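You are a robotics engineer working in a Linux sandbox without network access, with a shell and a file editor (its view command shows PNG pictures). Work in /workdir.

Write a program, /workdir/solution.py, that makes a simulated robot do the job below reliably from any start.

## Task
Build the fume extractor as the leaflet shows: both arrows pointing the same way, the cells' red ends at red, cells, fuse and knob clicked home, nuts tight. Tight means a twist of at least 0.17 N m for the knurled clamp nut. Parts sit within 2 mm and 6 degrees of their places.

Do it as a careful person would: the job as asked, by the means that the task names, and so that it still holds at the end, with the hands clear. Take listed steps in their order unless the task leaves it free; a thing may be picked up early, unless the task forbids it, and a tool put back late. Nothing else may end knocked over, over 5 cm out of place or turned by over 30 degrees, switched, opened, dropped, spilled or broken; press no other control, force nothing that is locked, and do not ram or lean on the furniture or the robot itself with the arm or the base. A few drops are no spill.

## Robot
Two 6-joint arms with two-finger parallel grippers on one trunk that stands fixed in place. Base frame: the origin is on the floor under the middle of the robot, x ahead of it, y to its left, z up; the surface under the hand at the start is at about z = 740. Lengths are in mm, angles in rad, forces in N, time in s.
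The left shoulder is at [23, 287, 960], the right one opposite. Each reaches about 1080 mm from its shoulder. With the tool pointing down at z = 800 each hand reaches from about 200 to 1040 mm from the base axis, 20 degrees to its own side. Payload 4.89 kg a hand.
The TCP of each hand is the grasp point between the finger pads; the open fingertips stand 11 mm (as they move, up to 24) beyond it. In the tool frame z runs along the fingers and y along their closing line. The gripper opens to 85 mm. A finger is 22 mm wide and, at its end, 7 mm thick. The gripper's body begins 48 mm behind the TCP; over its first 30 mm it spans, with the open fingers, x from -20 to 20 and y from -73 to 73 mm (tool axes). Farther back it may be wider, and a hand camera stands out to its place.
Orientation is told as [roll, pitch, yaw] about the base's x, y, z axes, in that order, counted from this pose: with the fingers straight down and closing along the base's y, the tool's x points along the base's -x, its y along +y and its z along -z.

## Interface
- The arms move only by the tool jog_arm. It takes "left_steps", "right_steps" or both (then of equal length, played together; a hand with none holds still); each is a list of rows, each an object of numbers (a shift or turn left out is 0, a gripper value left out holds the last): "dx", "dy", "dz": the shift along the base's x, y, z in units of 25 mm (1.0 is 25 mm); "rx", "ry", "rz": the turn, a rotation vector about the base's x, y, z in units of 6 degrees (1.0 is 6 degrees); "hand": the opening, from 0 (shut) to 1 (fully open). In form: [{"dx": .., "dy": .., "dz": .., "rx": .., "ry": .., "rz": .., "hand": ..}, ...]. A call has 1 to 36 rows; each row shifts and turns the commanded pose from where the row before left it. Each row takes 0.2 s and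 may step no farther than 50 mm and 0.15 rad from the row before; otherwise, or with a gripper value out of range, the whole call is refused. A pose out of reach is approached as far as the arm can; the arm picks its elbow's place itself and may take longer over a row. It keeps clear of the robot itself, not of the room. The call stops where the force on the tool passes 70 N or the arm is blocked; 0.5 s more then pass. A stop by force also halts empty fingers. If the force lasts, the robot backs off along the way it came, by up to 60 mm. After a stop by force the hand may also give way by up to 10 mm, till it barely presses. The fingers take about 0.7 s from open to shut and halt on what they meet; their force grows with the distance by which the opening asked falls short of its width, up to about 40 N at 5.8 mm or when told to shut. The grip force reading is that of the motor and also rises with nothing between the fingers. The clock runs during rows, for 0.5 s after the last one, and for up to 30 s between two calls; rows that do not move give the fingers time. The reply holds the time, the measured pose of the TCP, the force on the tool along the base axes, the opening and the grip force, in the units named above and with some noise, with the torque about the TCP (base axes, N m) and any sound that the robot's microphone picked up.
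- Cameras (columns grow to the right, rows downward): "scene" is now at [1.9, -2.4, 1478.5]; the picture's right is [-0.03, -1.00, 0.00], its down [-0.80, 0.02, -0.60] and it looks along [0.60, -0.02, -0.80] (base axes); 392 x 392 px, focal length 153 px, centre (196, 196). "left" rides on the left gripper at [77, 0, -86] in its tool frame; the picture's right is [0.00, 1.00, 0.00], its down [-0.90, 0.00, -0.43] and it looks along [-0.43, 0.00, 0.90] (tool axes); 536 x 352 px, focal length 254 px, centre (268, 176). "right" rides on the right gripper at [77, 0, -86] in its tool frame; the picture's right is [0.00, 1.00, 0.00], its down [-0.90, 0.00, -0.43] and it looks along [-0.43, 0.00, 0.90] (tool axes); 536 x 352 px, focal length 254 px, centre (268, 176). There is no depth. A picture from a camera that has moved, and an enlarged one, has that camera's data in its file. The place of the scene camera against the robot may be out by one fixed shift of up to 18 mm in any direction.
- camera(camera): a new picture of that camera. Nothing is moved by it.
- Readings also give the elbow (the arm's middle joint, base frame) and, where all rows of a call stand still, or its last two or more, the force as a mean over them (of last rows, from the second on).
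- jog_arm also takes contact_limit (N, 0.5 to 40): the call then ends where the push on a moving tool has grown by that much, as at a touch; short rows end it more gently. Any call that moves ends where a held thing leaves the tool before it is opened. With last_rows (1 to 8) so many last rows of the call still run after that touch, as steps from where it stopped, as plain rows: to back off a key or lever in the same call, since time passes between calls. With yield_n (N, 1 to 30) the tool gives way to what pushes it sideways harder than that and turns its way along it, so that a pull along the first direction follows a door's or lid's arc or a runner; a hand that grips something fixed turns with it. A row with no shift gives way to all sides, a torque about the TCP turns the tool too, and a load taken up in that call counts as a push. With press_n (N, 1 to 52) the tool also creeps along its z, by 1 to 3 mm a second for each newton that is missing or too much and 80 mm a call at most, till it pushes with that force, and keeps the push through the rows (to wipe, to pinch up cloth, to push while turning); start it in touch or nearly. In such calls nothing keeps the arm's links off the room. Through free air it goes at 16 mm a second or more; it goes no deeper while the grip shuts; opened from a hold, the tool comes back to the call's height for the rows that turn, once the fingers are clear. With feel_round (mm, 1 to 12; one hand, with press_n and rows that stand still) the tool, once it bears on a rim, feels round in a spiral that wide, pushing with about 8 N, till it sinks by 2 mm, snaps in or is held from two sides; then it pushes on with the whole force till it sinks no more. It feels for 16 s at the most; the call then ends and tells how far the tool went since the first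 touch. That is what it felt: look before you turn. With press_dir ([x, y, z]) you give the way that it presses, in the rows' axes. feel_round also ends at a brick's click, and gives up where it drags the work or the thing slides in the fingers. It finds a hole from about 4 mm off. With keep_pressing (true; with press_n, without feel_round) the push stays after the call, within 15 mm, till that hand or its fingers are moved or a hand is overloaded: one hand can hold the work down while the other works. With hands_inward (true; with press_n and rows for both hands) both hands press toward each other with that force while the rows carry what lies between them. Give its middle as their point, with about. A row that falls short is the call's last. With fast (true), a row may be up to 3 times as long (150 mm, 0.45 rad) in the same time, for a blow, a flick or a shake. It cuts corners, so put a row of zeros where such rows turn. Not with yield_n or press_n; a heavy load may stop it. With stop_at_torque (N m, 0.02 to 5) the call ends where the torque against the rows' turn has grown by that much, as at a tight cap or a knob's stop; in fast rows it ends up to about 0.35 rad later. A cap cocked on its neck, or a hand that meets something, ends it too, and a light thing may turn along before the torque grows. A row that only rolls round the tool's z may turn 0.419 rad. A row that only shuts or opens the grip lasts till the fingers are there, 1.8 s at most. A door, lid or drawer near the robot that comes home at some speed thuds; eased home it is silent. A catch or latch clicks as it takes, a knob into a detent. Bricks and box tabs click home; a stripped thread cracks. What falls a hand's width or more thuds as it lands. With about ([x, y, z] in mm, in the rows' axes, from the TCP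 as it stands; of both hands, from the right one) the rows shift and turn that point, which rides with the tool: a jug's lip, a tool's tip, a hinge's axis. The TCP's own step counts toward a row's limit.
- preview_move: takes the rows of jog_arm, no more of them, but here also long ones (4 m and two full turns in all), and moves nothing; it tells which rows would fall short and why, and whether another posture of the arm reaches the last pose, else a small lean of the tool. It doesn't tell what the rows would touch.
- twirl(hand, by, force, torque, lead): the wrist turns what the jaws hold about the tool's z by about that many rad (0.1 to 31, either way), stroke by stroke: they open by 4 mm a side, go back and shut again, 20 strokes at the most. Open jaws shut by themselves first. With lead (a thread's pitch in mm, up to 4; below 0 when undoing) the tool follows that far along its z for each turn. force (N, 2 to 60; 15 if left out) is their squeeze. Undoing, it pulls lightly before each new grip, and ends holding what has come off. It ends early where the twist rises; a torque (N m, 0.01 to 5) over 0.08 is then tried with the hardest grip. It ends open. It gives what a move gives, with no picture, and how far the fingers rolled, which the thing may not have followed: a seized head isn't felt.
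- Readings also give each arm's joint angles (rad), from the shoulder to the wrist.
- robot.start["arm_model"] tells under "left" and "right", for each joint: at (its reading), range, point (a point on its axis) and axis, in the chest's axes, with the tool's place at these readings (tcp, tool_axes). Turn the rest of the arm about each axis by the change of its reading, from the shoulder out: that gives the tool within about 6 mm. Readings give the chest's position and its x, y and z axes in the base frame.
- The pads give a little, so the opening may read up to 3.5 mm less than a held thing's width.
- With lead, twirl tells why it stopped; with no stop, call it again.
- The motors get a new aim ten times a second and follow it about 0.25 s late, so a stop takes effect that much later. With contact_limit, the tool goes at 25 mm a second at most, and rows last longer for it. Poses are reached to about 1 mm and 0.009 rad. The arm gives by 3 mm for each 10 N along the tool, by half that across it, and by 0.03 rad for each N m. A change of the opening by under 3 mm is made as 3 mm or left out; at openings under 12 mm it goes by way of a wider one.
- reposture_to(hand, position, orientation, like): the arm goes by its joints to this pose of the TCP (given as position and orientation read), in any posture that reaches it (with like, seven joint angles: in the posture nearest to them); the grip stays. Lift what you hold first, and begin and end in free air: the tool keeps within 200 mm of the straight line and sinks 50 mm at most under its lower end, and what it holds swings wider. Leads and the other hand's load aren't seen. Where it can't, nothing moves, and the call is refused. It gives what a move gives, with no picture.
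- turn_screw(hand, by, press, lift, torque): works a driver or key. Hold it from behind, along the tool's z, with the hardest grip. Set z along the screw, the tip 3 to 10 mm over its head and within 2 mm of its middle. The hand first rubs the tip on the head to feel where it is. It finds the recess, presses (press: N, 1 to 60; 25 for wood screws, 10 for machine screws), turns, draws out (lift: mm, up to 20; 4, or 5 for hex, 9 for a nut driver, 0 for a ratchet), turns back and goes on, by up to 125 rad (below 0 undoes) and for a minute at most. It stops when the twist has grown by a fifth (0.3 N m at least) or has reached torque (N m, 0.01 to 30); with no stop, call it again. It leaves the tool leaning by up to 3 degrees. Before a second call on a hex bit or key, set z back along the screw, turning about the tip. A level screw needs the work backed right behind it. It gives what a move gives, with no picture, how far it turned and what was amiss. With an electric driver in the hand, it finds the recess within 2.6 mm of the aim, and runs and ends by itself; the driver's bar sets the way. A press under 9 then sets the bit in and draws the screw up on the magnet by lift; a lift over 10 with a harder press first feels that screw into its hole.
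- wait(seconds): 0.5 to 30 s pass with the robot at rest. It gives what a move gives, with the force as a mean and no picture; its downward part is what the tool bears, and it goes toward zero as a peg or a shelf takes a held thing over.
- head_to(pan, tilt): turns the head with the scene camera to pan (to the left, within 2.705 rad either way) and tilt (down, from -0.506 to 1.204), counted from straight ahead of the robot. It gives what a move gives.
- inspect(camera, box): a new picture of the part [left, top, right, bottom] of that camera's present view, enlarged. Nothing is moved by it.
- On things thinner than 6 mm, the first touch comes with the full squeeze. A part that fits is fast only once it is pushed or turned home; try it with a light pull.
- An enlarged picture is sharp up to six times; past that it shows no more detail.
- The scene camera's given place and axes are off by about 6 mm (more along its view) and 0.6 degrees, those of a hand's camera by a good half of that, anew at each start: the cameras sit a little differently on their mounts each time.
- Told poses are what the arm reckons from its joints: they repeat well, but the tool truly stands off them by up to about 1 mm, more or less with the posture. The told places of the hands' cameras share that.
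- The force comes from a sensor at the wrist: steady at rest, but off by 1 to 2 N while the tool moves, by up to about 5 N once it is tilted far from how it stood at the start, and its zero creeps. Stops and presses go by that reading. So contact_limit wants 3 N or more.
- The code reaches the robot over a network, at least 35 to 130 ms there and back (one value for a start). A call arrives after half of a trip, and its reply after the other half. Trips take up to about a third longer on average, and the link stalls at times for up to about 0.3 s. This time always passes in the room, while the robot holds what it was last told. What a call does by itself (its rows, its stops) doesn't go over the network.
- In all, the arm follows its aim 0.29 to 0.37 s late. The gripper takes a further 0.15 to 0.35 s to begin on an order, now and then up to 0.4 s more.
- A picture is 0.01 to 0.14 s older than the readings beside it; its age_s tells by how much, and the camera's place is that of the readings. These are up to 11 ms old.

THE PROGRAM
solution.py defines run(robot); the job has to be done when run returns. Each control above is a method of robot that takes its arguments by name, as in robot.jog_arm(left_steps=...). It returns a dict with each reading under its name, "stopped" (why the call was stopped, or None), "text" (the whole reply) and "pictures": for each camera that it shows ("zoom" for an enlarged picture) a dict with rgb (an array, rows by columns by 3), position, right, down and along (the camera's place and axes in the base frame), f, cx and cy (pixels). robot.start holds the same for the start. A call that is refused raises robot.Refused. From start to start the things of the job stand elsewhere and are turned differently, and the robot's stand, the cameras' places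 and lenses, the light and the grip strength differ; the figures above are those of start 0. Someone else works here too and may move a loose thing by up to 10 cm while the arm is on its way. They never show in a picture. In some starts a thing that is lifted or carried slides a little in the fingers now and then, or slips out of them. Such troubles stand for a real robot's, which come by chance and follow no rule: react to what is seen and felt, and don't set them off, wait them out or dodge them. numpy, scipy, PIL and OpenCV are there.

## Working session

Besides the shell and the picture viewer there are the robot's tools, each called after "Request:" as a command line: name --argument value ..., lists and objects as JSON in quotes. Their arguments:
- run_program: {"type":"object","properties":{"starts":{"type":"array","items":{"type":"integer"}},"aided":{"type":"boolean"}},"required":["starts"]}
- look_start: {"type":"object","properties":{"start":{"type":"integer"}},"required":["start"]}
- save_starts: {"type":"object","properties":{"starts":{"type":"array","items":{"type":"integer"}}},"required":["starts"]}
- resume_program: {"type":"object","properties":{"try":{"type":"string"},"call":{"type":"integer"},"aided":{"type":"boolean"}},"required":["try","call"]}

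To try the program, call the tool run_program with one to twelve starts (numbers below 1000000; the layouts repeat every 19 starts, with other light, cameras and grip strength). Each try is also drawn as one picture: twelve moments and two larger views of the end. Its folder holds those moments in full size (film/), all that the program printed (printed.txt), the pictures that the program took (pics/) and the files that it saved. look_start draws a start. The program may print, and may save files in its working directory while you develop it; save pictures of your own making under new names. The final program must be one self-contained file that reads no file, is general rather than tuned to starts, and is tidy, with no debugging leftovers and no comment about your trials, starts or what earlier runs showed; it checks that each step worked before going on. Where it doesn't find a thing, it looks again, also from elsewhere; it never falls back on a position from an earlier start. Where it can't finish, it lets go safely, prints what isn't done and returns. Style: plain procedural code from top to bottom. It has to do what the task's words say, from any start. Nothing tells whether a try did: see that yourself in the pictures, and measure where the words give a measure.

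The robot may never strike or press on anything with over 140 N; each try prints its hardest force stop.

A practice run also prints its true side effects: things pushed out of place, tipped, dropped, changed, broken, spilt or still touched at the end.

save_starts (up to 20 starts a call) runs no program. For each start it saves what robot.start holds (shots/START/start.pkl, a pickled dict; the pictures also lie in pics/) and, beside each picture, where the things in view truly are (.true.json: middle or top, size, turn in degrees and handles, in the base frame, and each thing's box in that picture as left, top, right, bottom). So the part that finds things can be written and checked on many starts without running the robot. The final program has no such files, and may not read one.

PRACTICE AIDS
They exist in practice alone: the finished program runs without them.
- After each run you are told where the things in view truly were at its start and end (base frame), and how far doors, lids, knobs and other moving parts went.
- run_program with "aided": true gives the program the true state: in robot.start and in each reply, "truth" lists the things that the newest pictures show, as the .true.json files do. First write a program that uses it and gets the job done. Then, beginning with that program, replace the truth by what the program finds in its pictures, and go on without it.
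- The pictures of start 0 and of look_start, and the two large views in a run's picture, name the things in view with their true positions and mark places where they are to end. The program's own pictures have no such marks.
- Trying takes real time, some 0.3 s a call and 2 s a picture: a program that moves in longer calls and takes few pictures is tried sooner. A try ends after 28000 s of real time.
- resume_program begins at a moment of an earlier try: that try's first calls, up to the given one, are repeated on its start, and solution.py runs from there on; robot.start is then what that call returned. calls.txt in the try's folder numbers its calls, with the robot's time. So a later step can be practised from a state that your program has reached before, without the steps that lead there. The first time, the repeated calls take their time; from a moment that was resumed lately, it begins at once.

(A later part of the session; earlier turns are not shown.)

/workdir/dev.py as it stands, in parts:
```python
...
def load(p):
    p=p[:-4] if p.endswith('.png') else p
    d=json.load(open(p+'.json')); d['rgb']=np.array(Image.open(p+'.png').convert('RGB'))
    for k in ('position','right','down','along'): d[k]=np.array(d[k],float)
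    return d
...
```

```bash
cd /workdir && cat lib1.py && cat dv.py && cat hfit.py && cat pfit.py && cat t2.py && cat solution.py
```

```text
import json, time, sys
from PIL import Image
exec(open('/workdir/src/a_geom.py').read()); exec(open('/workdir/src/c_fit.py').read())
MOUNT={'left':np.eye(4),'right':np.eye(4),'scene':np.eye(4)}
S=SimpleNamespace(robot=None,now=None)
DOWN=frame(R=np.diag([-1.,1.,-1.]))
def init(robot):
    S.robot=robot; S.now=robot.start
def call(name,**kw):
    out=getattr(S.robot,name)(**kw)
    if 'left_position' in out: S.now=out
    return out
def tool(h):
    return frame(S.now[h+'_position'],Rotation.from_euler('xyz',S.now[h+'_orientation']).as_matrix())@DOWN
def rows_to(A,B,step=40,opening=None):
    d=B[:3,3]-A[:3,3]; w=Rotation.from_matrix(B[:3,:3]@A[:3,:3].T).as_rotvec()
    n=int(max(1,np.ceil(np.linalg.norm(d)/step),np.ceil(np.linalg.norm(w)/0.14)))
    row=dict(zip(['dx','dy','dz','rx','ry','rz'],map(float,np.r_[d/25,np.degrees(w)/6]/n)))
    if opening is not None: row['hand']=float(opening/85)
    return [row]*n
def go(h,T,opening=None,step=40,still=0,**kw):
    rows=rows_to(tool(h),T,step,opening)+[{'dx':0.0}]*still
    while rows:
        out=call('jog_arm',**{h+'_steps':rows[:36]},**kw); rows=rows[36:]
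        if out['stopped']: print('STOP',out['stopped']); break
    return out
def goto(h,T,opening=None,**kw):
    go(h,T,opening,still=2,**kw); return go(h,T,still=2)
def grip(h,w):
    return call('jog_arm',**{h+'_steps':[{'hand':float(w/85)}]})
def at(x,y,z,yaw=0,tilt=0):
    """tilt>0: the hand leans towards its camera (camera lower)"""
    return shift(x,y,z)@turn(Z,yaw)@turn(Y,-tilt)@DOWN
CAM=frame((77,0,-86),np.array([[0,1,0],[-0.9028,0,-0.43],[-0.43,0,0.9028]]).T)
def aim(target,dist,yaw=0,tilt=0):
    T=at(0,0,0,yaw,tilt); C=T@CAM
    T[:3,3]=np.array(target)-C[:3,2]*dist-C[:3,3]; return T
def save(pic,name,h):
    Image.fromarray(np.asarray(pic['rgb']).astype(np.uint8)).save(name+'.png')
    d={k:(np.asarray(v).tolist()) for k,v in pic.items() if k!='rgb'}
    d['camera']=h; d['now']={k:v for k,v in S.now.items() if k.startswith(('left_','right_'))}
    json.dump(d,open(name+'.json','w'))
def shot(h,name,P=None,k=1):
    if P is None: pic=call('camera',camera=h)['pictures'][h]
    else:
        C=tool(h)@CAM; q=carry(inv(C),P); f=S.robot.start['pictures'][h]['f']
        u,v=q[:2]/q[2]*f+(268,176); w,hh=536/k,352/k
        u=np.clip(u,w/2,536-w/2); v=np.clip(v,hh/2,352-hh/2)
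        pic=call('inspect',camera=h,box=[float(u-w/2),float(v-hh/2),float(u+w/2),float(v+hh/2)])['pictures']['zoom']
    save(pic,name,h); return pic
def brief(h,o=None):
    o=o or S.now
    extra=[l for l in o['text'].split('\n') if not l.startswith(('left_','right_','time','chest','head','left j','right j'))]
    return f"t={o['time']} {h} p={o[h+'_position']} o={o[h+'_orientation']} F={o[h+'_contact_force']} M={o[h+'_ft_torque']} w={o[h+'_opening']} g={o[h+'_grip_force']} stop={o['stopped']} {extra}"
def up_over(h,T,z=960,opening=None):
    A=tool(h); hi=max(z,T[2,3]); 
    if A[2,3]<hi-5: go(h,shift(z=hi-A[2,3])@A)
    go(h,shift(z=hi-T[2,3])@T,opening); return go(h,T,still=3)
"""development helpers: load saved pictures as views, draw overlays"""
import json, glob, os, sys, time
from PIL import Image
_src=''.join(open(f).read() for f in ['/workdir/src/a_geom.py','/workdir/src/c_fit.py'])
exec(_src)
MOUNT={'left':np.eye(4),'right':np.eye(4),'scene':np.eye(4)}
def lv(p,cam):
    p=p[:-4] if p.endswith('.png') else p
    d=json.load(open(p+'.json')); rgb=np.array(Image.open(p+'.png').convert('RGB'))
    R=Rotation.from_matrix(np.stack([d['right'],d['down'],d['along']],1)).as_matrix()
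    sm=cv2.GaussianBlur(rgb.astype(np.float32),(0,0),0.7)
    return SimpleNamespace(rgb=rgb,smooth=sm,told=frame(d['position'],R),f=d['f'],middle=np.array([d['cx'],d['cy']]),camera=cam,blinds=[],grain=3.0,name=p)
def overlay(view,items,s=2,others=()):
    im=cv2.resize(view.rgb,None,fx=s,fy=s,interpolation=cv2.INTER_CUBIC)
    for k,(m,T) in enumerate(items):
        idx=edges_in_view(m,T,view,others)
        for u in project(view,carry(T,m.points[idx])):
            cv2.circle(im,(int((u[0]*s-0.5)*16),int((u[1]*s-0.5)*16)),14,[(0,255,0),(0,255,255),(255,0,255),(0,0,255)][k%4],-1,cv2.LINE_AA,4)
    return im
def sheet(ims,out,cols=2):
    h=max(i.shape[0] for i in ims); w=max(i.shape[1] for i in ims); rows=(len(ims)+cols-1)//cols
    W=np.zeros((h*rows,w*cols,3),np.uint8)
    for k,i in enumerate(ims): W[(k//cols)*h:(k//cols)*h+i.shape[0],(k%cols)*w:(k%cols)*w+i.shape[1]]=i
    Image.fromarray(W).save(out)
DOWN=frame(R=np.diag([-1.,1.,-1.]))
def lv2(p):
    p=p[:-4] if p.endswith('.png') else p
    d=json.load(open(p+'.json')); v=lv(p,d['camera']); v.now=d['now']
    v.tools={h:frame(v.now[h+'_position'],Rotation.from_euler('xyz',v.now[h+'_orientation']).as_matrix())@DOWN for h in('left','right')}
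    return v
from dv import *
P=dict(bx0=-80,bx1=80,by=78,bz=4.3,w0=-2.4,w1=1.5,w2=63,w3=66.8,wy=71.5,wz=64.5,rz=64,rd=4.5,ch=1.4,chz=3,
 s0=-63.7,s1=-35.5,s2=-4,s3=22,s4=45.7,s5=64,play=0.5,
 cx0=-76,cx1=-23,cy0=-76,cy1=-12,cz=26,fx=-49.6,fy=-27.3,fz=33.2,fl=12,fw=4.5,kx=-49.5,ky=-58.3,kz=34.5,kr=3,
 px0=-6.8,px1=72,py=58.3,pr=7,pz=64.5,sr=2.7,sz=71.2,
 c0=-60.4,c1=-27.4,e0=-0.7,e1=3,e2=70,e3=73.5,ew=11,ez=22,k0=12,k1=60.5,kw=3.2,ki=9.3,ko=12.5,kh=18,plus=22.3,minus=50.3,bottom=3.4)
def parts(P):
    p=SimpleNamespace(**P); S=[];M=[]
    S.append(box(p.bx0,p.bx1,-p.by,p.by,0,p.bz))
    S+= [box(p.w0,p.w1,-p.wy,p.wy,p.bz,p.wz),box(p.w2,p.w3,-p.wy,p.wy,p.bz,p.wz)]
    sl=[(p.s0,3),(p.s1,25),(p.s2,10),(p.s3,14),(p.s4,6),(p.s5,3)]
    e=[-p.wy]+[c+k*(t/2+p.play) for c,t in sl for k in(-1,1)]+[p.wy]
    for a,b in zip(e[::2],e[1::2]):
        for x0,x1 in((p.w1,p.w1+p.rd),(p.w2-p.rd,p.w2)):
            S.append(np.r_[box(x0,x1,a,b,p.bz,p.rz-p.chz),oblong(x0,x1,a+p.ch,b-p.ch,p.rz)])
    S.append(box(p.cx0,p.cx1,p.cy0,p.cy1,p.bz,p.cz))
    S.append(box(p.fx-p.fw,p.fx+p.fw,p.fy-p.fl,p.fy+p.fl,p.cz,p.fz))
    S.append(rod(p.kr,p.cz,p.kz,p.kx,p.ky,16))
    for x,y in((p.px0,-p.py),(p.px1,p.py)):
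        S+=[rod(p.pr,p.bz,p.pz,x,y),rod(p.sr,p.pz,p.sz,x,y,16)]
    for c in(p.c0,p.c1):
        S+=[box(c-p.ew,c+p.ew,p.e0,p.e1,p.bz,p.ez),box(c-p.ew,c+p.ew,p.e2,p.e3,p.bz,p.ez)]
        for k in(p.k0,p.k1):
            S+=[box(c+p.ki,c+p.ko,k-p.kw,k+p.kw,p.bz,p.kh),box(c-p.ko,c-p.ki,k-p.kw,k+p.kw,p.bz,p.kh)]
        a,b=.85,3.3
        pl=np.array([(a,a),(b,a),(b,-a),(a,-a),(a,-b),(-a,-b),(-a,-a),(-b,-a),(-b,a),(-a,a),(-a,b),(a,b)])
        M.append((np.c_[pl+(c,p.plus),np.full(12,p.bz+0.1)],Z))
        M.append((oblong(c,c+3.1,p.minus-3,p.minus+3,p.bz+.1),Z))
    return S,M
if __name__=='__main__':
    MOUNT['left']=nudge(np.load('cal0L.npy'))
    m=shape(*parts(P)); T=shift(623,-55,750); d='runs/005_start0/'
    vs=[lv(d+n,'left') for n in ['top_duct_z0','obl_front_z0','obl_left_z1','obl_left_z2']]
    t=time.time(); r=fit(m,T,vs,[3,3,3,1,1,1]); print(time.time()-t,r.support,r.count,difference(r.T),r.doubt)
    sheet([overlay(v,[(m,r.T)]) for v in vs],'pics/a.png')
"""fit model parameters + camera mounts + (optionally) small per-view pose errors"""
from dv import *
def param_fit(parts,P,free,groups,reaches,cal=True,viewslack=(0.3,0.03),verbose=True,pslack=2.0,build=None):
    """groups: list of dict(T=,views=,slack=)"""
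    P=dict(P); build=build or (lambda P: shape(*parts(P)))
    allv=[v for g in groups for v in g['views']]
    keys=sorted({tuple(v.told[:3,3].round(0))+(v.camera,) for v in allv})
    for v in allv:
        v.k=keys.index(tuple(v.told[:3,3].round(0))+(v.camera,)); v.base=v.told.copy()
    E=np.zeros((len(keys),6)); P0=dict(P)
    nf=len(free); og=nf+12; ov=og+6*len(groups); N=ov+6*len(keys)
    for g in groups: g['T0']=g['T'].copy()
    from scipy.spatial import cKDTree
    for reach in reaches:
        m=build(P)
        # derivative of the points by matching edges (same topology)
        D=[]
        for k in free:
            Q=dict(P); Q[k]+=1e-3; m2=build(Q)
            d,i=cKDTree(np.c_[m2.points,m2.n1+m2.n2]).query(np.c_[m.points,m.n1+m.n2]); dd=(m2.points[i]-m.points)/1e-3; dd[d>0.02]=0; D.append(dd)
        D=np.array(D).reshape(nf,len(m.points),3)
        H=np.zeros((N,N)); b=np.zeros(N); errs=[]
        for gi,g in enumerate(groups):
            T=g['T']
            for v in g['views']:
                idx=edges_in_view(m,T,v)
                if not len(idx): continue
                pts,ac,fo,cl=find_edges(m,T,v,idx,reach); e,n=edge_errors(v,pts,ac,fo)
                J=np.zeros((len(idx),N)); nl=n@T[:3,:3]
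                J[:,:nf]=(D[:,idx]*nl).sum(2).T
                eye=eye_of(v); nc=n@eye[:3,:3]; pc=carry(inv(eye),pts); Jc=-np.c_[nc,np.cross(pc,nc)]
                c=nf+(0 if v.camera=='left' else 6); J[:,c:c+6]=Jc
                J[:,og+6*gi:og+6*gi+6]=np.c_[nl,np.cross(m.points[idx],nl)]
                J[:,ov+6*v.k:ov+6*v.k+6]=Jc
                w=cl/(1+(e/(0.4*reach))**2)**2/1.0
                H+=(J.T*w)@J; b+=J.T@(w*e); errs.append((v.name.split('/')[-1],round(float(np.mean(cl*np.exp(-(e/.45)**2))),2)))
        st=np.r_[np.full(nf,1/pslack**2),np.tile(np.r_[[1/25]*3,[1/0.01**2]*3] if cal else [1e10]*6,2),np.concatenate([1/np.r_[g['slack'][:3],np.radians(g['slack'][3:])]**2 for g in groups]),np.tile(np.r_[[1/viewslack[0]**2]*3,[1/np.radians(viewslack[1])**2]*3],len(keys))]
        x0=np.r_[np.zeros(nf),np.zeros(12),np.concatenate([difference(inv(g['T0'])@g['T']) for g in groups]),E.ravel()]
        dx=-np.linalg.solve(H+np.diag(st),b+st*x0)
        for k,d in zip(free,dx): P[k]+=d
        MOUNT['left']=MOUNT['left']@nudge(dx[nf:nf+6]); MOUNT['right']=MOUNT['right']@nudge(dx[nf+6:nf+12])
        for gi,g in enumerate(groups): g['T']=g['T']@nudge(dx[og+6*gi:og+6*gi+6])
        E+=dx[ov:].reshape(-1,6)
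        for v in allv: v.told=v.base@nudge(E[v.k])
    if verbose:
        print(errs); print({k:round(float(P[k]),2) for k in free})
        for h in('left','right'): print(h,difference(MOUNT[h]).round(4))
        for g in groups: print(difference(g['T']).round(4))
        print(np.c_[E[:,:3],np.degrees(E[:,3:])].round(2))
    return P
from pfit import *
import pickle
np.set_printoptions(suppress=True,linewidth=200)
P,M,T=pickle.load(open('h0.pkl','rb')); MOUNT.update(M)
d='runs/006_start0/'
for h in('left','right'):
    print(np.array([difference(inv(v.tools[h])@v.told) for v in [lv2(f) for f in sorted(glob.glob(d+f'h_{h}_*.png'))]]).round(4)[:6])
def tip(w): return 11+np.sqrt(57.5**2-(37-(85.4-w)/2)**2)-44
def pads(w,t=7.,s=1.,hw=11,L=37.5,dz=0):
    z=tip(w)+dz; out=[]
    for k in(-1,1):
        for a,b in((w/2,w/2+s),(w/2+s,w/2+t)):
            o=[(-hw,z-L),(hw,z-L)]+[(sx*(hw-4+4*np.cos(q)),z-4+4*np.sin(q)) for sx in(-1,1) for q in np.radians([0,30,60,90])]
            out.append(np.array([(x,k*y,zz) for x,zz in o for y in(a,b)]))
    return out
ims=[]
for h in('left','right'):
  for w in (85,60,40,20,5,0):
    v=lv2(d+f'fz_{h}_{w}'); ww=v.now[h+'_opening']
    res=[]
    for k in (0,2):
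        m=shape(pads(ww)[k:k+2],spacing=1)
        r=fit(m,v.tools[h],[v],[2,2,2,.01,.01,.01],(2,1,.5,.3)); res.append((m,r.T))
        print(h,ww,difference(inv(v.tools[h])@r.T)[:3].round(2),round(r.support,2),r.doubt[:3].round(2))
    if w in(60,20): ims.append(overlay(v,res))
sheet(ims,'pics/a.png')
v=lv2(d+'gz_90_18'); T=v.tools['left']
import dev
def orth(v,T,ex,ey,xr,yr,s=6):
    xs=np.arange(xr[0],xr[1],1/s); ys=np.arange(yr[0],yr[1],1/s); A,B=np.meshgrid(xs,ys)
    im=sample(v.rgb,project(v,carry(T,A[...,None]*ex+B[...,None]*ey)))
    im=np.clip(255*(im/255.)**0.55,0,255).astype(np.uint8); ov=im.copy()
    for x in range(-300,300,10):
        c=int((x-xr[0])*s); cv2.line(ov,(c,0),(c,9999),(0,255,255),1); cv2.putText(ov,str(x),(c+1,12),0,.4,(255,0,0)); cv2.putText(im,str(x),(c+1,12),0,.4,(255,0,0))
        c=int((x-yr[0])*s); cv2.line(ov,(0,c),(9999,c),(0,255,255),1); cv2.putText(ov,str(x),(1,c-1),0,.4,(255,0,0));cv2.putText(im,str(x),(1,c-1),0,.4,(255,0,0))
    return cv2.addWeighted(im,.7,ov,.3,0)
v2=lv2(d+'g_0_18')
sheet([orth(v,T@shift(x=10),Y,Z,(-80,80),(-130,30)),orth(v2,v2.tools['left'],X,Z,(-70,110),(-170,30),5)],'pics/b.png')
import sys
sys.path.insert(0,'/workdir')
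from lib1 import *
def run(robot):
    init(robot)
    go('right',at(450,-500,1050))
    T0=at(600,-55,950); go('left',T0,still=3)
    cmd=np.zeros(6); log=[]
    def mv(rows):
        nonlocal cmd
        for r in rows: cmd=cmd+r
        call('jog_arm',left_steps=[dict(zip(['dx','dy','dz','rx','ry','rz'],map(float,np.r_[np.array(r[:3])/25,np.array(r[3:])/6]))) for r in rows]+[{'dx':0.}])
        p=np.r_[np.array(S.now['left_position'])-T0[:3,3],np.degrees(S.now['left_orientation'])]
        log.append((np.sum(rows,0).tolist(),len(rows),cmd.tolist(),p.tolist(),S.now['left_joint angles']))
    e=np.eye(6)
    for k in range(20): mv([e[0]*0.2])
    for k in range(20): mv([-e[0]*0.2])
    for k in range(10): mv([e[0]*1.3])
    for k in range(10): mv([-e[0]*1.3])
    for k in range(8): mv([e[1]*2.3])
    for k in range(8): mv([-e[1]*2.3])
    for k in range(10): mv([e[0]*3,e[0]*0,-e[0]*2.9])
    for k in range(10): mv([-e[2]*1.0]*5)
    for k in range(15): mv([e[5]*0.1])
    for k in range(15): mv([e[4]*0.1])
    for k in range(10): mv([e[3]*2,-e[3]*1.9])
    json.dump(log,open('log.json','w'))
```

```bash
cd /workdir && ls runs/005_start0 runs/006_start0 runs/004_start0 runs/003_start0 | head -220; cat shots/0/pics/*scene*.true.json 2>/dev/null | head -c 3000; ls shots/0 shots/0/pics
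```

```text
runs/003_start0:
calls.txt
film
film.png
pics
printed.txt
solution.py

runs/004_start0:
calls.txt
film
film.png
leaf_0_0.json
leaf_0_0.png
leaf_0_1.json
leaf_0_1.png
leaf_0_2.json
leaf_0_2.png
leaf_0_3.json
leaf_0_3.png
leaf_1_0.json
leaf_1_0.png
leaf_1_1.json
leaf_1_1.png
leaf_1_2.json
leaf_1_2.png
leaf_1_3.json
leaf_1_3.png
leaf_2_0.json
leaf_2_0.png
leaf_2_1.json
leaf_2_1.png
leaf_2_2.json
leaf_2_2.png
leaf_2_3.json
leaf_2_3.png
pics
printed.txt
solution.py

runs/005_start0:
calls.txt
cover.json
cover.png
cover_z0.json
cover_z0.png
fan.json
fan.png
fan_z0.json
fan_z0.png
film
film.png
obl_front.json
obl_front.png
obl_front_z0.json
obl_front_z0.png
obl_front_z1.json
obl_front_z1.png
obl_front_z2.json
obl_front_z2.png
obl_front_z3.json
obl_front_z3.png
obl_front_z4.json
obl_front_z4.png
obl_left.json
obl_left.png
obl_left_z0.json
obl_left_z0.png
obl_left_z1.json
obl_left_z1.png
obl_left_z2.json
obl_left_z2.png
obl_left_z3.json
obl_left_z3.png
obl_left_z4.json
obl_left_z4.png
obl_right.json
obl_right.png
obl_right_z0.json
obl_right_z0.png
obl_right_z1.json
obl_right_z1.png
obl_right_z2.json
obl_right_z2.png
obl_right_z3.json
obl_right_z3.png
obl_right_z4.json
obl_right_z4.png
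pics
printed.txt
rack.json
rack.png
rack2.json
rack2.png
rack2_z0.json
rack2_z0.png
rack2_z1.json
rack2_z1.png
rack2_z2.json
rack2_z2.png
rack2_z3.json
rack2_z3.png
rack2_z4.json
rack2_z4.png
rack2_z5.json
rack2_z5.png
rack_z0.json
rack_z0.png
rack_z1.json
rack_z1.png
rack_z2.json
rack_z2.png
rack_z3.json
rack_z3.png
rack_z4.json
rack_z4.png
rack_z5.json
rack_z5.png
small.json
small.png
small_z0.json
small_z0.png
small_z1.json
small_z1.png
small_z2.json
small_z2.png
small_z3.json
small_z3.png
small_z4.json
small_z4.png
solution.py
top_duct.json
top_duct.png
top_duct_z0.json
top_duct_z0.png
top_duct_z1.json
top_duct_z1.png
top_duct_z2.json
top_duct_z2.png
top_duct_z3.json
top_duct_z3.png
top_duct_z4.json
top_duct_z4.png
top_front.json
top_front.png
top_front_z0.json
top_front_z0.png
top_front_z1.json
top_front_z1.png
top_front_z2.json
top_front_z2.png
top_front_z3.json
top_front_z3.png

runs/006_start0:
calls.txt
f_left_0.json
f_left_0.png
f_left_20.json
f_left_20.png
f_left_40.json
f_left_40.png
f_left_5.json
f_left_5.png
f_left_60.json
f_left_60.png
f_left_85.json
f_left_85.png
f_right_0.json
f_right_0.png
f_right_20.json
f_right_20.png
f_right_40.json
f_right_40.png
f_right_5.json
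f_right_5.png
f_right_60.json
f_right_60.png
f_right_85.json
f_right_85.png
film
film.png
fz_left_0.json
fz_left_0.png
fz_left_20.json
fz_left_20.png
fz_left_40.json
fz_left_40.png
fz_left_5.json
fz_left_5.png
fz_left_60.json
fz_left_60.png
fz_left_85.json
fz_left_85.png
fz_right_0.json
fz_right_0.png
fz_right_20.json
fz_right_20.png
fz_right_40.json
fz_right_40.png
fz_right_5.json
fz_right_5.png
fz_right_60.json
fz_right_60.png
fz_right_85.json
fz_right_85.png
g_-90_18.json
g_-90_18.png
g_-90_85.json
g_-90_85.png
g_0_18.json
g_0_18.png
g_0_85.json
g_0_85.png
g_90_18.json
g_90_18.png
g_90_85.json
g_90_85.png
gz_-90_18.json
gz_-90_18.png
{"time_s": 0.0, "things": [{"name": "wire guard", "centre": [543.0, 105.0, 780.0], "size": [3.0, 60.0, 60.0], "yaw": 0.0, "tilt": 0, "foot_top_z": [750.0, 810.0], "box": [169, 187, 180, 194]}, {"name": "dust filter", "centre": [645.0, 105.0, 780.0], "size": [6.0, 60.0, 60.0], "yaw": 0.0, "tilt": 0, "foot_top_z": [750.0, 810.0], "box": [170, 174, 181, 181]}, {"name": "pleated filter", "centre": [735.0, 105.0, 780.0], "size": [14.0, 60.0, 60.0], "yaw": 0.0, "tilt": 0, "foot_top_z": [750.0, 810.0], "box": [171, 163, 181, 172]}, {"name": "carbon filter", "centre": [499.0, 105.0, 780.0], "size": [10.0, 60.0, 60.0], "yaw": 0.0, "tilt": 0, "foot_top_z": [750.0, 810.0], "box": [168, 193, 180, 201]}, {"name": "fan insert", "centre": [752.0, 209.0, 752.0], "size": [25.0, 60.0, 60.0], "yaw": -99.0, "tilt": 90, "foot_top_z": [740.0, 765.0], "box": [155, 164, 167, 174]}, {"name": "wire guard", "centre": [689.0, 105.0, 780.0], "size": [3.0, 60.0, 60.0], "yaw": 0.0, "tilt": 0, "foot_top_z": [750.0, 810.0], "box": [170, 169, 181, 176]}, {"name": "duct cover", "centre": [665.0, -228.0, 770.0], "size": [143.0, 95.0, 26.0], "yaw": -84.0, "tilt": 8, "foot_top_z":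 [750.0, 790.0], "box": [216, 172, 241, 183]}, {"name": "lithium cell", "centre": [585.0, -215.0, 763.0], "size": [65.0, 18.0, 18.0], "yaw": -90.0, "tilt": 4, "foot_top_z": [753.0, 773.0], "box": [223, 184, 234, 188]}, {"name": "knurled clamp nut", "centre": [458.0, -212.0, 751.0], "size": [24.0, 24.0, 16.0], "yaw": -76.0, "tilt": 90, "foot_top_z": [735.0, 767.0]}, {"name": "lithium cell", "centre": [545.0, -215.0, 763.0], "size": [65.0, 18.0, 18.0], "yaw": -90.0, "tilt": 4, "foot_top_z": [753.0, 773.0], "box": [223, 190, 235, 193]}, {"name": "knurled clamp nut", "centre": [411.0, -266.0, 748.0], "size": [24.0, 24.0, 16.0], "yaw": 175.0, "tilt": 0, "foot_top_z": [740.0, 756.0]}, {"name": "flat fuse", "centre": [499.0, -95.0, 761.0], "size": [19.0, 5.0, 19.0], "yaw": -90.0, "tilt": 0, "foot_top_z": [751.0, 770.0]}, {"name": "speed control knob", "centre": [450.0, -111.0, 748.0], "size": [20.0, 20.0, 16.0], "yaw": -102.0, "tilt": 0, "foot_top_z": [740.0, 756.0]}, {"name": "extractor housing", "centre": [623.0, -55.0, 787.0], "size": [156.0, 160.0, 75.0], "yaw": -90.0, "tilt": 0, "foot_top_z": [750.0, 825.0], "box": [189, 166, 215, 194]}, {"name": "yellow towel", "centre": [611.0, 331.0, 762.0], "corners": [[567.0, 430.0, 741.0], [567.0, 233.0, 743.0], [689.0, 239.0, 741.0], [663.0, 442.0, 747.0]], "top_z": 807.0, "own_corners": [[663.0, 442.0, 747.0], [567.0, 430.0, 741.0], [550.0, 373.0, 749.0], [689.0, 239.0, 741.0]], "lies_open": 0.2, "box": [121, 174, 157, 198]}, {"name": "extractor kit board", "centre": [621.0, -55.0, 752.0], "size": [440.0, 300.0, 24.0], "yaw": -90.0, "tilt": 0, "foot_top_z": [740.0, 764.0], "box": [164, 167, 241, 205]}]}shots/0:
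pics
start.pkl

shots/0/pics:
000_left.json
000_left.png
000_left.true.json
000_right.json
000_right.png
000_right.true.json
000_scene.json
000_scene.png
000_scene.true.json
```

View /workdir/start0/pics/000_scene.png

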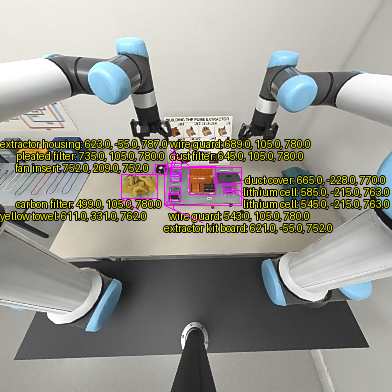

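```bash
cd /workdir && cat mont.py && python3 mont.py pics/a.png 3 1.0 runs/005_start0/small*.png runs/005_start0/fan*.png runs/005_start0/cover*.png && python3 mont.py pics/b.png 3 1.0 runs/005_start0/obl_front*.png runs/005_start0/obl_right*.png
```

```text
import sys
from PIL import Image, ImageDraw
def mont(out,files,cols=3,scale=1):
    ims=[Image.open(f).convert('RGB') for f in files]
    w=int(max(i.width for i in ims)*scale); h=int(max(i.height for i in ims)*scale)
    rows=(len(ims)+cols-1)//cols
    W=Image.new('RGB',(w*cols,h*rows))
    for k,(im,f) in enumerate(zip(ims,files)):
        if scale!=1: im=im.resize((int(im.width*scale),int(im.height*scale)),Image.LANCZOS)
        d=ImageDraw.Draw(im); d.text((3,3),'/'.join(f.split('/')[-3:])[-45:],fill=(255,255,0))
        W.paste(im,((k%cols)*w,(k//cols)*h))
    W.save(out)
if __name__=='__main__':
    mont(sys.argv[1],sys.argv[4:],int(sys.argv[2]),float(sys.argv[3]))
```

View /workdir/pics/a.png

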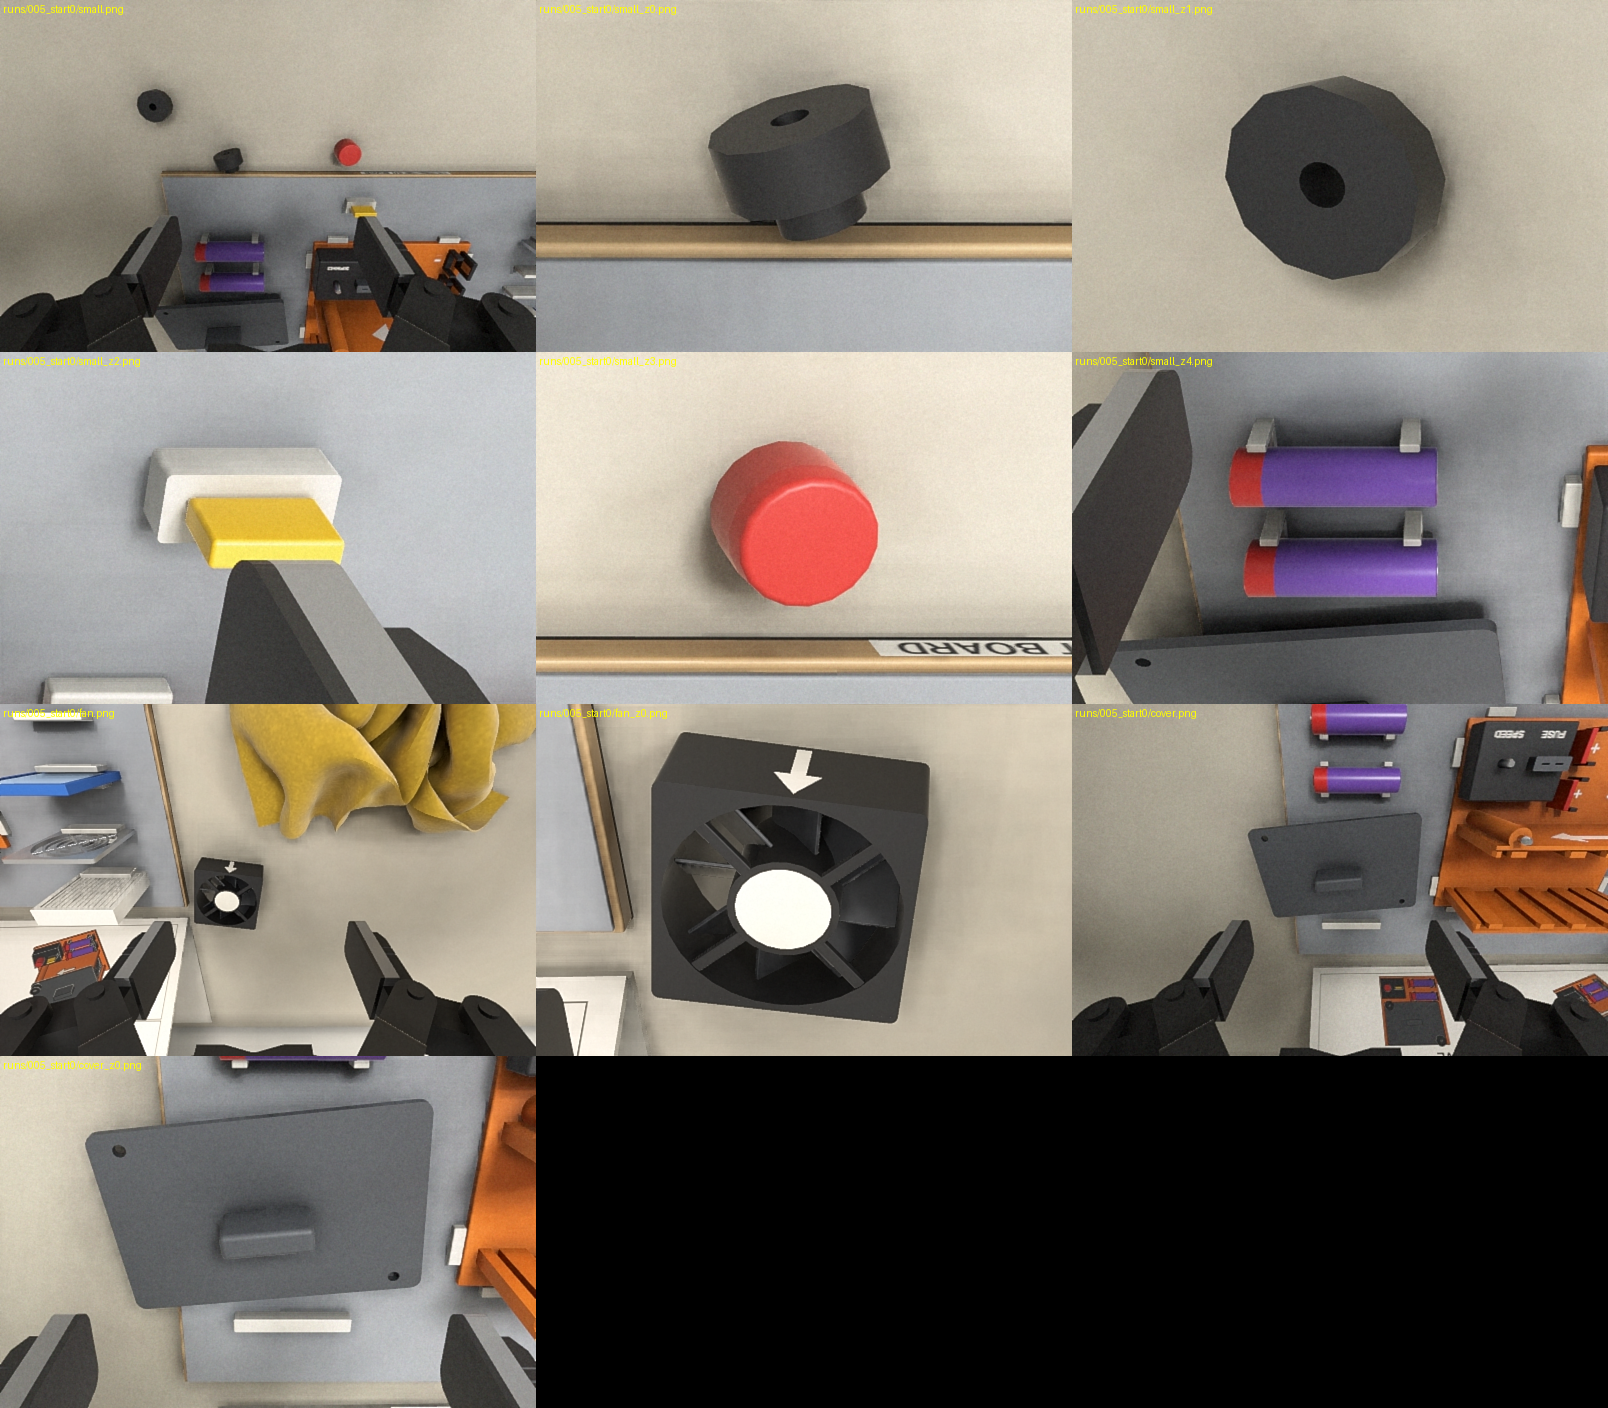

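View /workdir/pics/b.png

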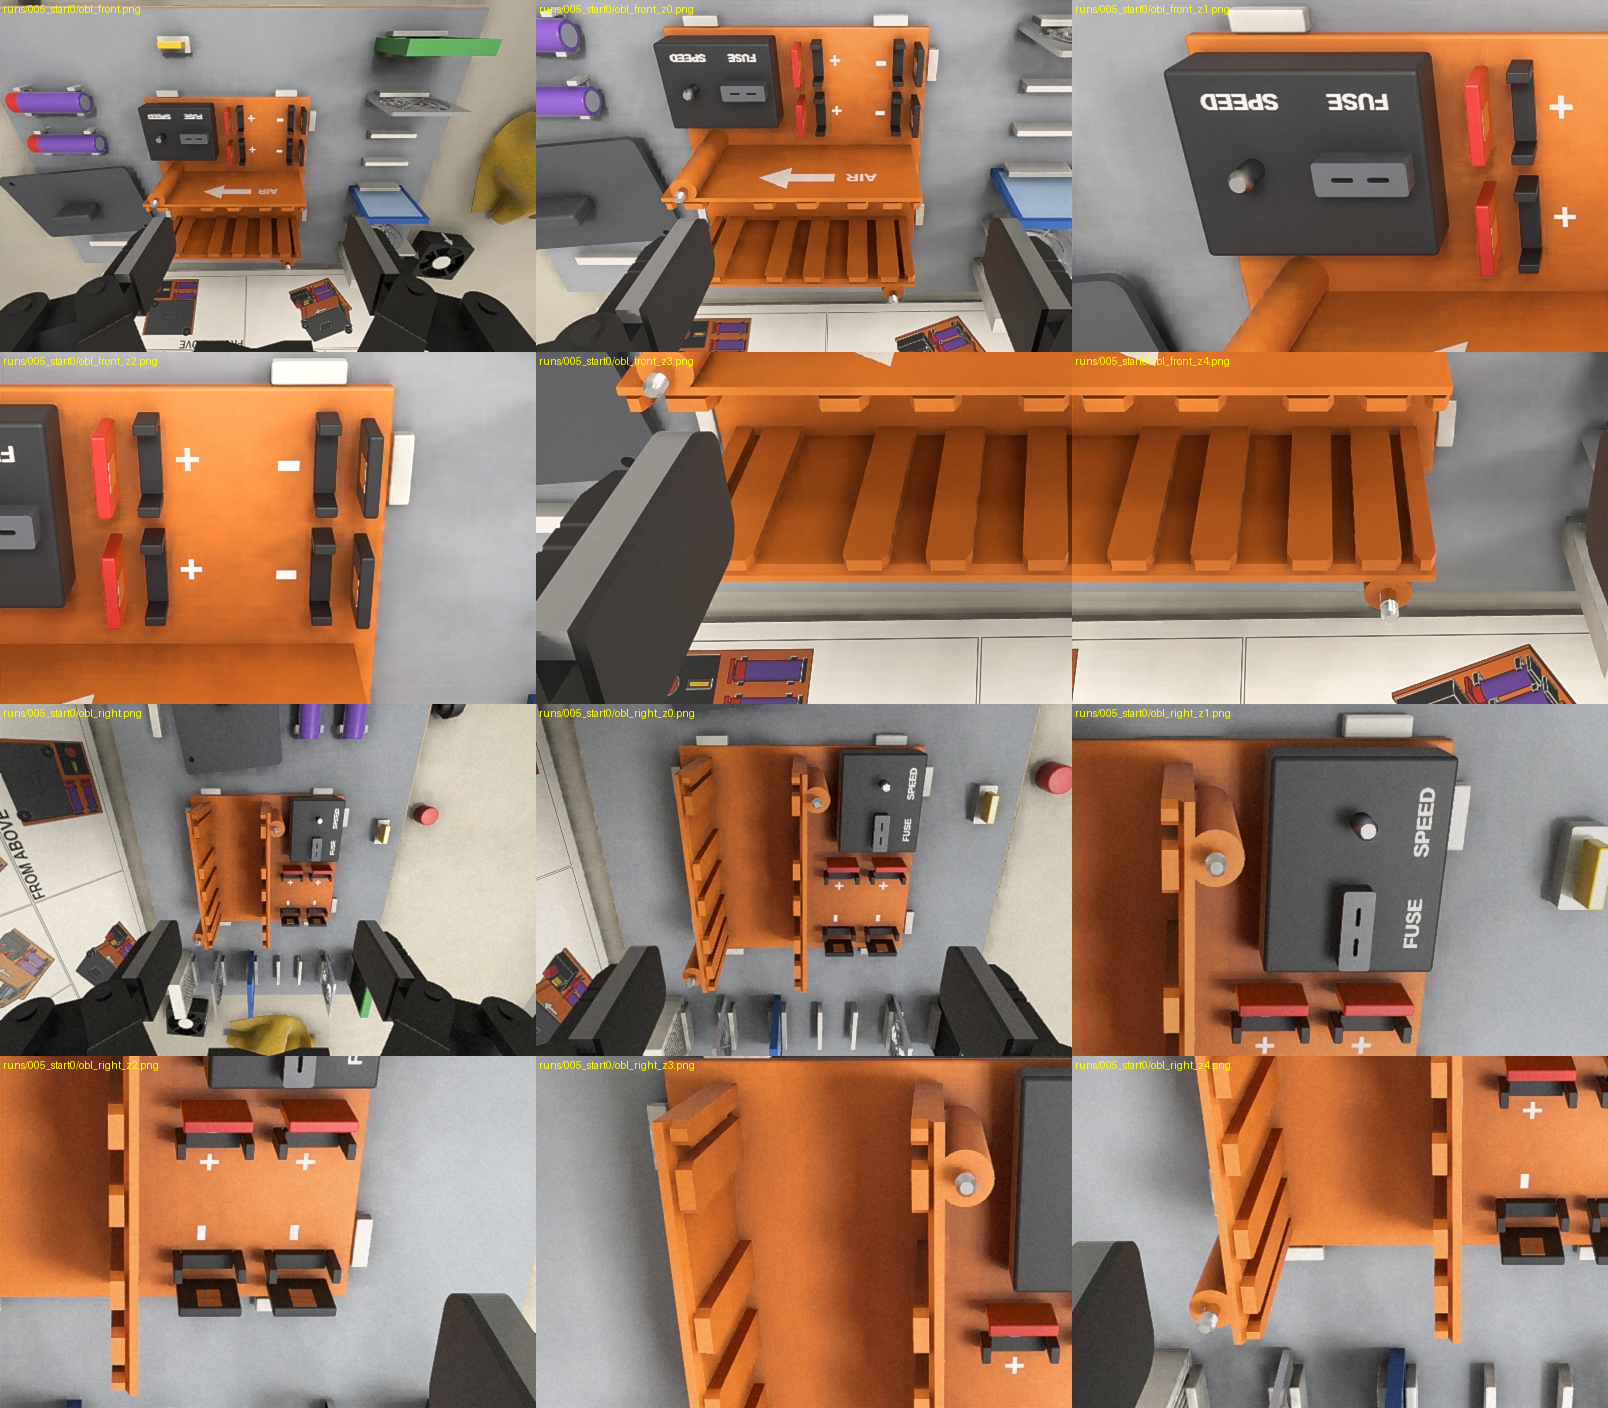

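```bash
cd /workdir && python3 -c "
import pickle,json
s=pickle.load(open('shots/0/start.pkl','rb'))
print(s.keys())
print(json.dumps(s['arm_model'],indent=None))
print(s['text'][:3000])
for k in range(19):
    s=pickle.load(open(f'shots/{k}/start.pkl','rb'))
    print(k,s['left_position'],s['right_position'],s['left_orientation'],s['chest position'],s['head pan, tilt'],[round(s['pictures'][c]['f'],1) for c in ('left','right','scene')], s['left_joint angles'])
"; cat runs/008_start0/calls.txt | head -20; cat runs/006_start0/solution.py
```

```text
dict_keys(['stopped', 'text', 'time', 'left_position', 'left_orientation', 'left_contact_force', 'left_ft_torque', 'left_opening', 'left_grip_force', 'left_joint angles', 'left_elbow', 'right_position', 'right_orientation', 'right_contact_force', 'right_ft_torque', 'right_opening', 'right_grip_force', 'right_joint angles', 'right_elbow', 'chest position', 'chest axes', 'head pan, tilt', 'pictures', 'arm_model'])
{"left": {"at": [0.26965, 0.10856, 0.0, 1.57289, 1.6818, 1.57097, 0.26983], "range": [[-2.96706, 2.96706], [-1.65806, 1.95477], [0.0, 0.0], [0.03491, 2.86234], [-1.15192, 4.76475], [-2.96706, 2.96706], [-3.05433, 3.05433]], "point": [[60.0, 420.0, 0.0], [23.2, 287.0, 0.0], [23.2, 287.0, 0.0], [102.5, 401.0, 422.5], [478.0, 297.2, 379.3], [444.2, 174.8, 379.3], [540.6, 148.1, 279.3]], "axis": [[0.0, 0.0, -1.0], [0.2664, 0.9639, 0.0], [0.0, 0.0, 0.0], [0.2664, 0.9639, 0.0], [-0.2664, -0.9639, 0.0], [0.9639, -0.2664, 0.0005], [-0.0005, 0.0, 1.0]], "slides": [false, false, false, false, false, false, false], "tcp": [540.7, 148.1, 137.3], "tool_axes": [[-1.0, -0.0001, -0.0005], [-0.0001, 1.0, 0.0], [0.0005, 0.0, -1.0]]}, "right": {"at": [0.03578, 0.04328, 0.0, 1.7188, 1.76208, 1.57149, 0.03543], "range": [[-2.96706, 2.96706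], [-1.65806, 1.95477], [0.0, 0.0], [0.03491, 2.86234], [-1.15192, 4.76475], [-2.96706, 2.96706], [-3.05433, 3.05433]], "point": [[60.0, -420.0, 0.0], [55.1, -282.1, 0.0], [55.1, -282.1, 0.0], [78.1, -412.4, 424.6], [462.7, -398.6, 350.1], [458.2, -271.7, 350.1], [558.1, -268.2, 250.1]], "axis": [[0.0, 0.0, 1.0], [-0.0357, 0.9994, 0.0], [0.0, 0.0, 0.0], [-0.0357, 0.9994, 0.0], [0.0357, -0.9994, 0.0], [-0.9994, -0.0357, -0.0001], [0.0001, -0.0006, -1.0]], "slides": [false, false, false, false, false, false, false], "tcp": [558.2, -268.3, 108.1], "tool_axes": [[-1.0, -0.0003, -0.0001], [-0.0003, 1.0, -0.0006], [0.0001, -0.0006, -1.0]]}}
time: 0.0
left_position: [540.8, 148.5, 1097.3]
left_orientation: [0.0, 0.0, 0.0]
left_contact_force: [0.0, 0.0, 0.0]
left_ft_torque: [0.0, 0.0, 0.0]
left_opening: 85.0
left_grip_force: 0.1
left_joint angles: [0.271, 0.108, 0.0, 1.573, 1.682, 1.571, 0.271]
left_elbow: [102.1, 401.0, 1382.9]
right_position: [558.2, -268.1, 1068.2]
right_orientation: [0.0, 0.0, 0.0]
right_contact_force: [0.0, 0.0, 0.0]
right_ft_torque: [0.0, 0.0, 0.0]
right_opening: 85.0
right_grip_force: 0.1
right_joint angles: [0.035, 0.044, 0.0, 1.719, 1.763, 1.571, 0.035]
right_elbow: [77.9, -411.9, 1385.1]
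chest position: [0.0, -0.0, 960.0]
chest axes: [[1.0, 0.0, 0.0], [0.0, 1.0, 0.0], [0.0, 0.0, 1.0]]
head pan, tilt: [-0.026, 0.932]
0 [540.8, 148.5, 1097.3] [558.2, -268.1, 1068.2] [0.0, 0.0, 0.0] [0.0, -0.0, 960.0] [-0.026, 0.932] [253.6, 253.6, 153.0] [0.271, 0.108, 0.0, 1.573, 1.682, 1.571, 0.271]
1 [497.0, 258.9, 1088.4] [533.6, -171.7, 1061.0] [0.0, 0.0, 0.0] [0.0, -0.0, 960.2] [-0.075, 0.834] [253.6, 253.6, 153.1] [0.061, -0.099, 0.0, 1.805, 1.705, 1.571, 0.061]
2 [546.2, 257.0, 1107.0] [650.2, -319.1, 1071.6] [0.0, 0.0, 0.0] [0.1, -0.0, 960.1] [0.113, 0.862] [253.6, 253.6, 174.7] [0.059, 0.012, 0.0, 1.651, 1.662, 1.571, 0.059]
3 [567.3, 202.6, 1102.4] [660.8, -261.0, 1058.4] [0.0, 0.0, 0.0] [-0.2, 0.0, 959.9] [0.049, 0.986] [253.6, 253.6, 178.5] [0.159, 0.106, 0.0, 1.562, 1.669, 1.571, 0.159]
4 [648.3, 322.6, 1044.2] [634.8, -174.6, 1004.9] [0.0, 0.0, 0.002] [-0.0, 0.0, 959.9] [-0.012, 0.661] [253.6, 253.6, 148.1] [-0.063, 0.234, 0.0, 1.56, 1.796, 1.571, -0.061]
5 [556.7, 66.7, 1045.5] [573.7, -334.2, 1043.2] [0.0, 0.0, 0.0] [0.1, 0.1, 959.9] [-0.316, 0.972] [253.6, 253.6, 200.7] [0.396, 0.265, 0.0, 1.518, 1.784, 1.571, 0.396]
6 [519.4, 210.5, 1105.8] [554.0, -261.7, 1026.7] [0.0, 0.0, -0.002] [0.0, 0.0, 960.1] [0.194, 0.834] [253.6, 253.6, 159.8] [0.159, -0.009, 0.0, 1.674, 1.667, 1.571, 0.159]
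7 [540.2, 303.1, 1035.4] [582.1, -208.8, 1076.5] [0.0, 0.0, 0.0] [0.0, 0.1, 960.0] [-0.052, 0.906] [253.6, 253.6, 150.4] [-0.035, -0.003, 0.0, 1.852, 1.848, 1.571, -0.035]
8 [542.3, 141.9, 1104.6] [627.9, -386.2, 1101.5] [0.0, 0.0, 0.002] [-0.1, 0.2, 959.9] [-0.04, 0.955] [253.6, 253.6, 181.9] [0.279, 0.119, 0.0, 1.543, 1.662, 1.571, 0.281]
9 [617.3, 170.3, 1061.5] [616.8, -297.2, 1065.7] [0.0, 0.0, 0.002] [0.0, 0.1, 960.1] [0.068, 0.89] [253.6, 253.6, 180.6] [0.201, 0.26, 0.0, 1.482, 1.742, 1.571, 0.201]
10 [575.9, 385.6, 1008.0] [582.4, -197.2, 1017.2] [0.0, 0.0, 0.0] [0.2, -0.0, 960.0] [-0.056, 0.915] [253.6, 253.6, 164.6] [-0.195, 0.073, 0.0, 1.847, 1.918, 1.571, -0.195]
11 [545.1, 130.8, 1107.4] [473.6, -299.5, 1102.2] [0.0, 0.0, 0.0] [0.2, 0.0, 960.1] [-0.009, 0.764] [253.6, 253.6, 188.6] [0.298, 0.136, 0.0, 1.517, 1.653, 1.571, 0.298]
12 [607.4, 182.0, 1041.5] [585.1, -305.3, 1077.2] [0.0, 0.0, 0.002] [-0.1, 0.1, 960.0] [0.021, 0.805] [253.6, 253.6, 158.2] [0.183, 0.237, 0.0, 1.564, 1.801, 1.571, 0.185]
13 [637.3, 282.7, 1087.8] [608.2, -183.3, 1033.7] [-0.002, -0.004, 0.003] [-0.0, -0.0, 960.1] [0.105, 0.869] [253.6, 253.6, 195.8] [0.005, 0.208, 0.0, 1.482, 1.693, 1.569, 0.007]
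14 [726.3, 325.7, 999.8] [691.8, -258.0, 999.2] [0.0, 0.0, 0.0] [0.2, 0.0, 960.0] [0.037, 0.901] [253.6, 253.6, 180.9] [-0.059, 0.442, 0.0, 1.395, 1.836, 1.571, -0.059]
15 [548.8, 112.4, 1041.5] [581.1, -467.1, 1084.4] [-0.002, 0.0, 0.0] [0.0, -0.1, 960.2] [-0.321, 0.895] [253.6, 253.6, 175.9] [0.326, 0.192, 0.0, 1.621, 1.813, 1.569, 0.326]
16 [539.5, 246.3, 1065.6] [529.6, -184.2, 1042.5] [0.0, 0.0, -0.002] [0.1, 0.1, 960.0] [-0.066, 0.707] [253.6, 253.6, 173.6] [0.082, 0.019, 0.0, 1.751, 1.77, 1.571, 0.08]
17 [675.5, 306.4, 1063.7] [575.9, -274.3, 1051.4] [0.0, 0.0, 0.0] [-0.0, -0.2, 960.0] [0.07, 0.915] [253.6, 253.6, 175.3] [-0.033, 0.295, 0.0, 1.431, 1.726, 1.571, -0.033]
18 [552.3, 287.7, 1036.8] [617.1, -202.3, 1055.3] [0.0, 0.0, 0.0] [-0.0, 0.2, 960.0] [0.133, 0.684] [253.6, 253.6, 188.1] [-0.003, 0.035, 0.0, 1.81, 1.845, 1.571, -0.003]
1 2.1 s jog_arm
2 4.8 s jog_arm
3 6.0 s jog_arm
4 7.1 s jog_arm
5 8.2 s jog_arm
6 9.4 s jog_arm
7 10.5 s jog_arm
8 11.6 s jog_arm
9 12.8 s jog_arm
10 13.9 s jog_arm
11 15.0 s jog_arm
12 16.2 s jog_arm
13 17.3 s jog_arm
14 18.4 s jog_arm
15 19.6 s jog_arm
16 20.7 s jog_arm
17 22.0 s jog_arm
18 23.1 s jog_arm
19 24.2 s jog_arm
20 25.4 s jog_arm
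import sys
sys.path.insert(0,'/workdir')
from lib1 import *
def run(robot):
    init(robot)
    go('right',at(450,-500,1050)); print(brief('right'))
    for i in range(3): call('wait',seconds=0.5); print(brief('right'))
    go('right',at(450,-500,1050)); print(brief('right'))
    for i in range(2): call('wait',seconds=0.5); print(brief('right'))
    H=np.array([623,-55,785.])
    for h,o,sg in(('left','right',1),('right','left',-1)):
        for i,(yaw,tilt,d) in enumerate([(0,0,230),(0,-15,230),(0,20,230),(90,0,230),(-90,0,230),(45,10,230),(-45,10,230),(135,-5,230),(-135,-5,230),(-90*sg,20,240),(-90*sg,-20,240),(0,0,320)]):
            T=aim(H+at(0,0,0,yaw)[:3,0]*-10,d,yaw,tilt)
            up_over(h,T,930); print(i,T[:3,3].round(1),brief(h))
            shot(h,f'h_{h}_{i}',H,d/125)
        up_over(h,at(400,300*sg,900))
        for w in (85,60,40,20,5,0):
            grip(h,w); call('wait',seconds=0.5); print(brief(h))
            shot(h,f'f_{h}_{w}'); shot(h,f'fz_{h}_{w}',carry(tool(h),[0,0,5]),2.0 if w>30 else 3.5)
        go(h,at(450,500*sg,1050),85)
    # the left gripper seen by the right camera
    for yaw in (0,90,-90):
        go('left',at(450,100,900,yaw),85)
        go('right',aim([450,100,960],300,90,60),still=3); print(brief('right'))
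        shot('right',f'g_{yaw}_85')
        grip('left',18); call('wait',seconds=0.5)
        shot('right',f'g_{yaw}_18'); shot('right',f'gz_{yaw}_18',[450,100,920],2.2)
```

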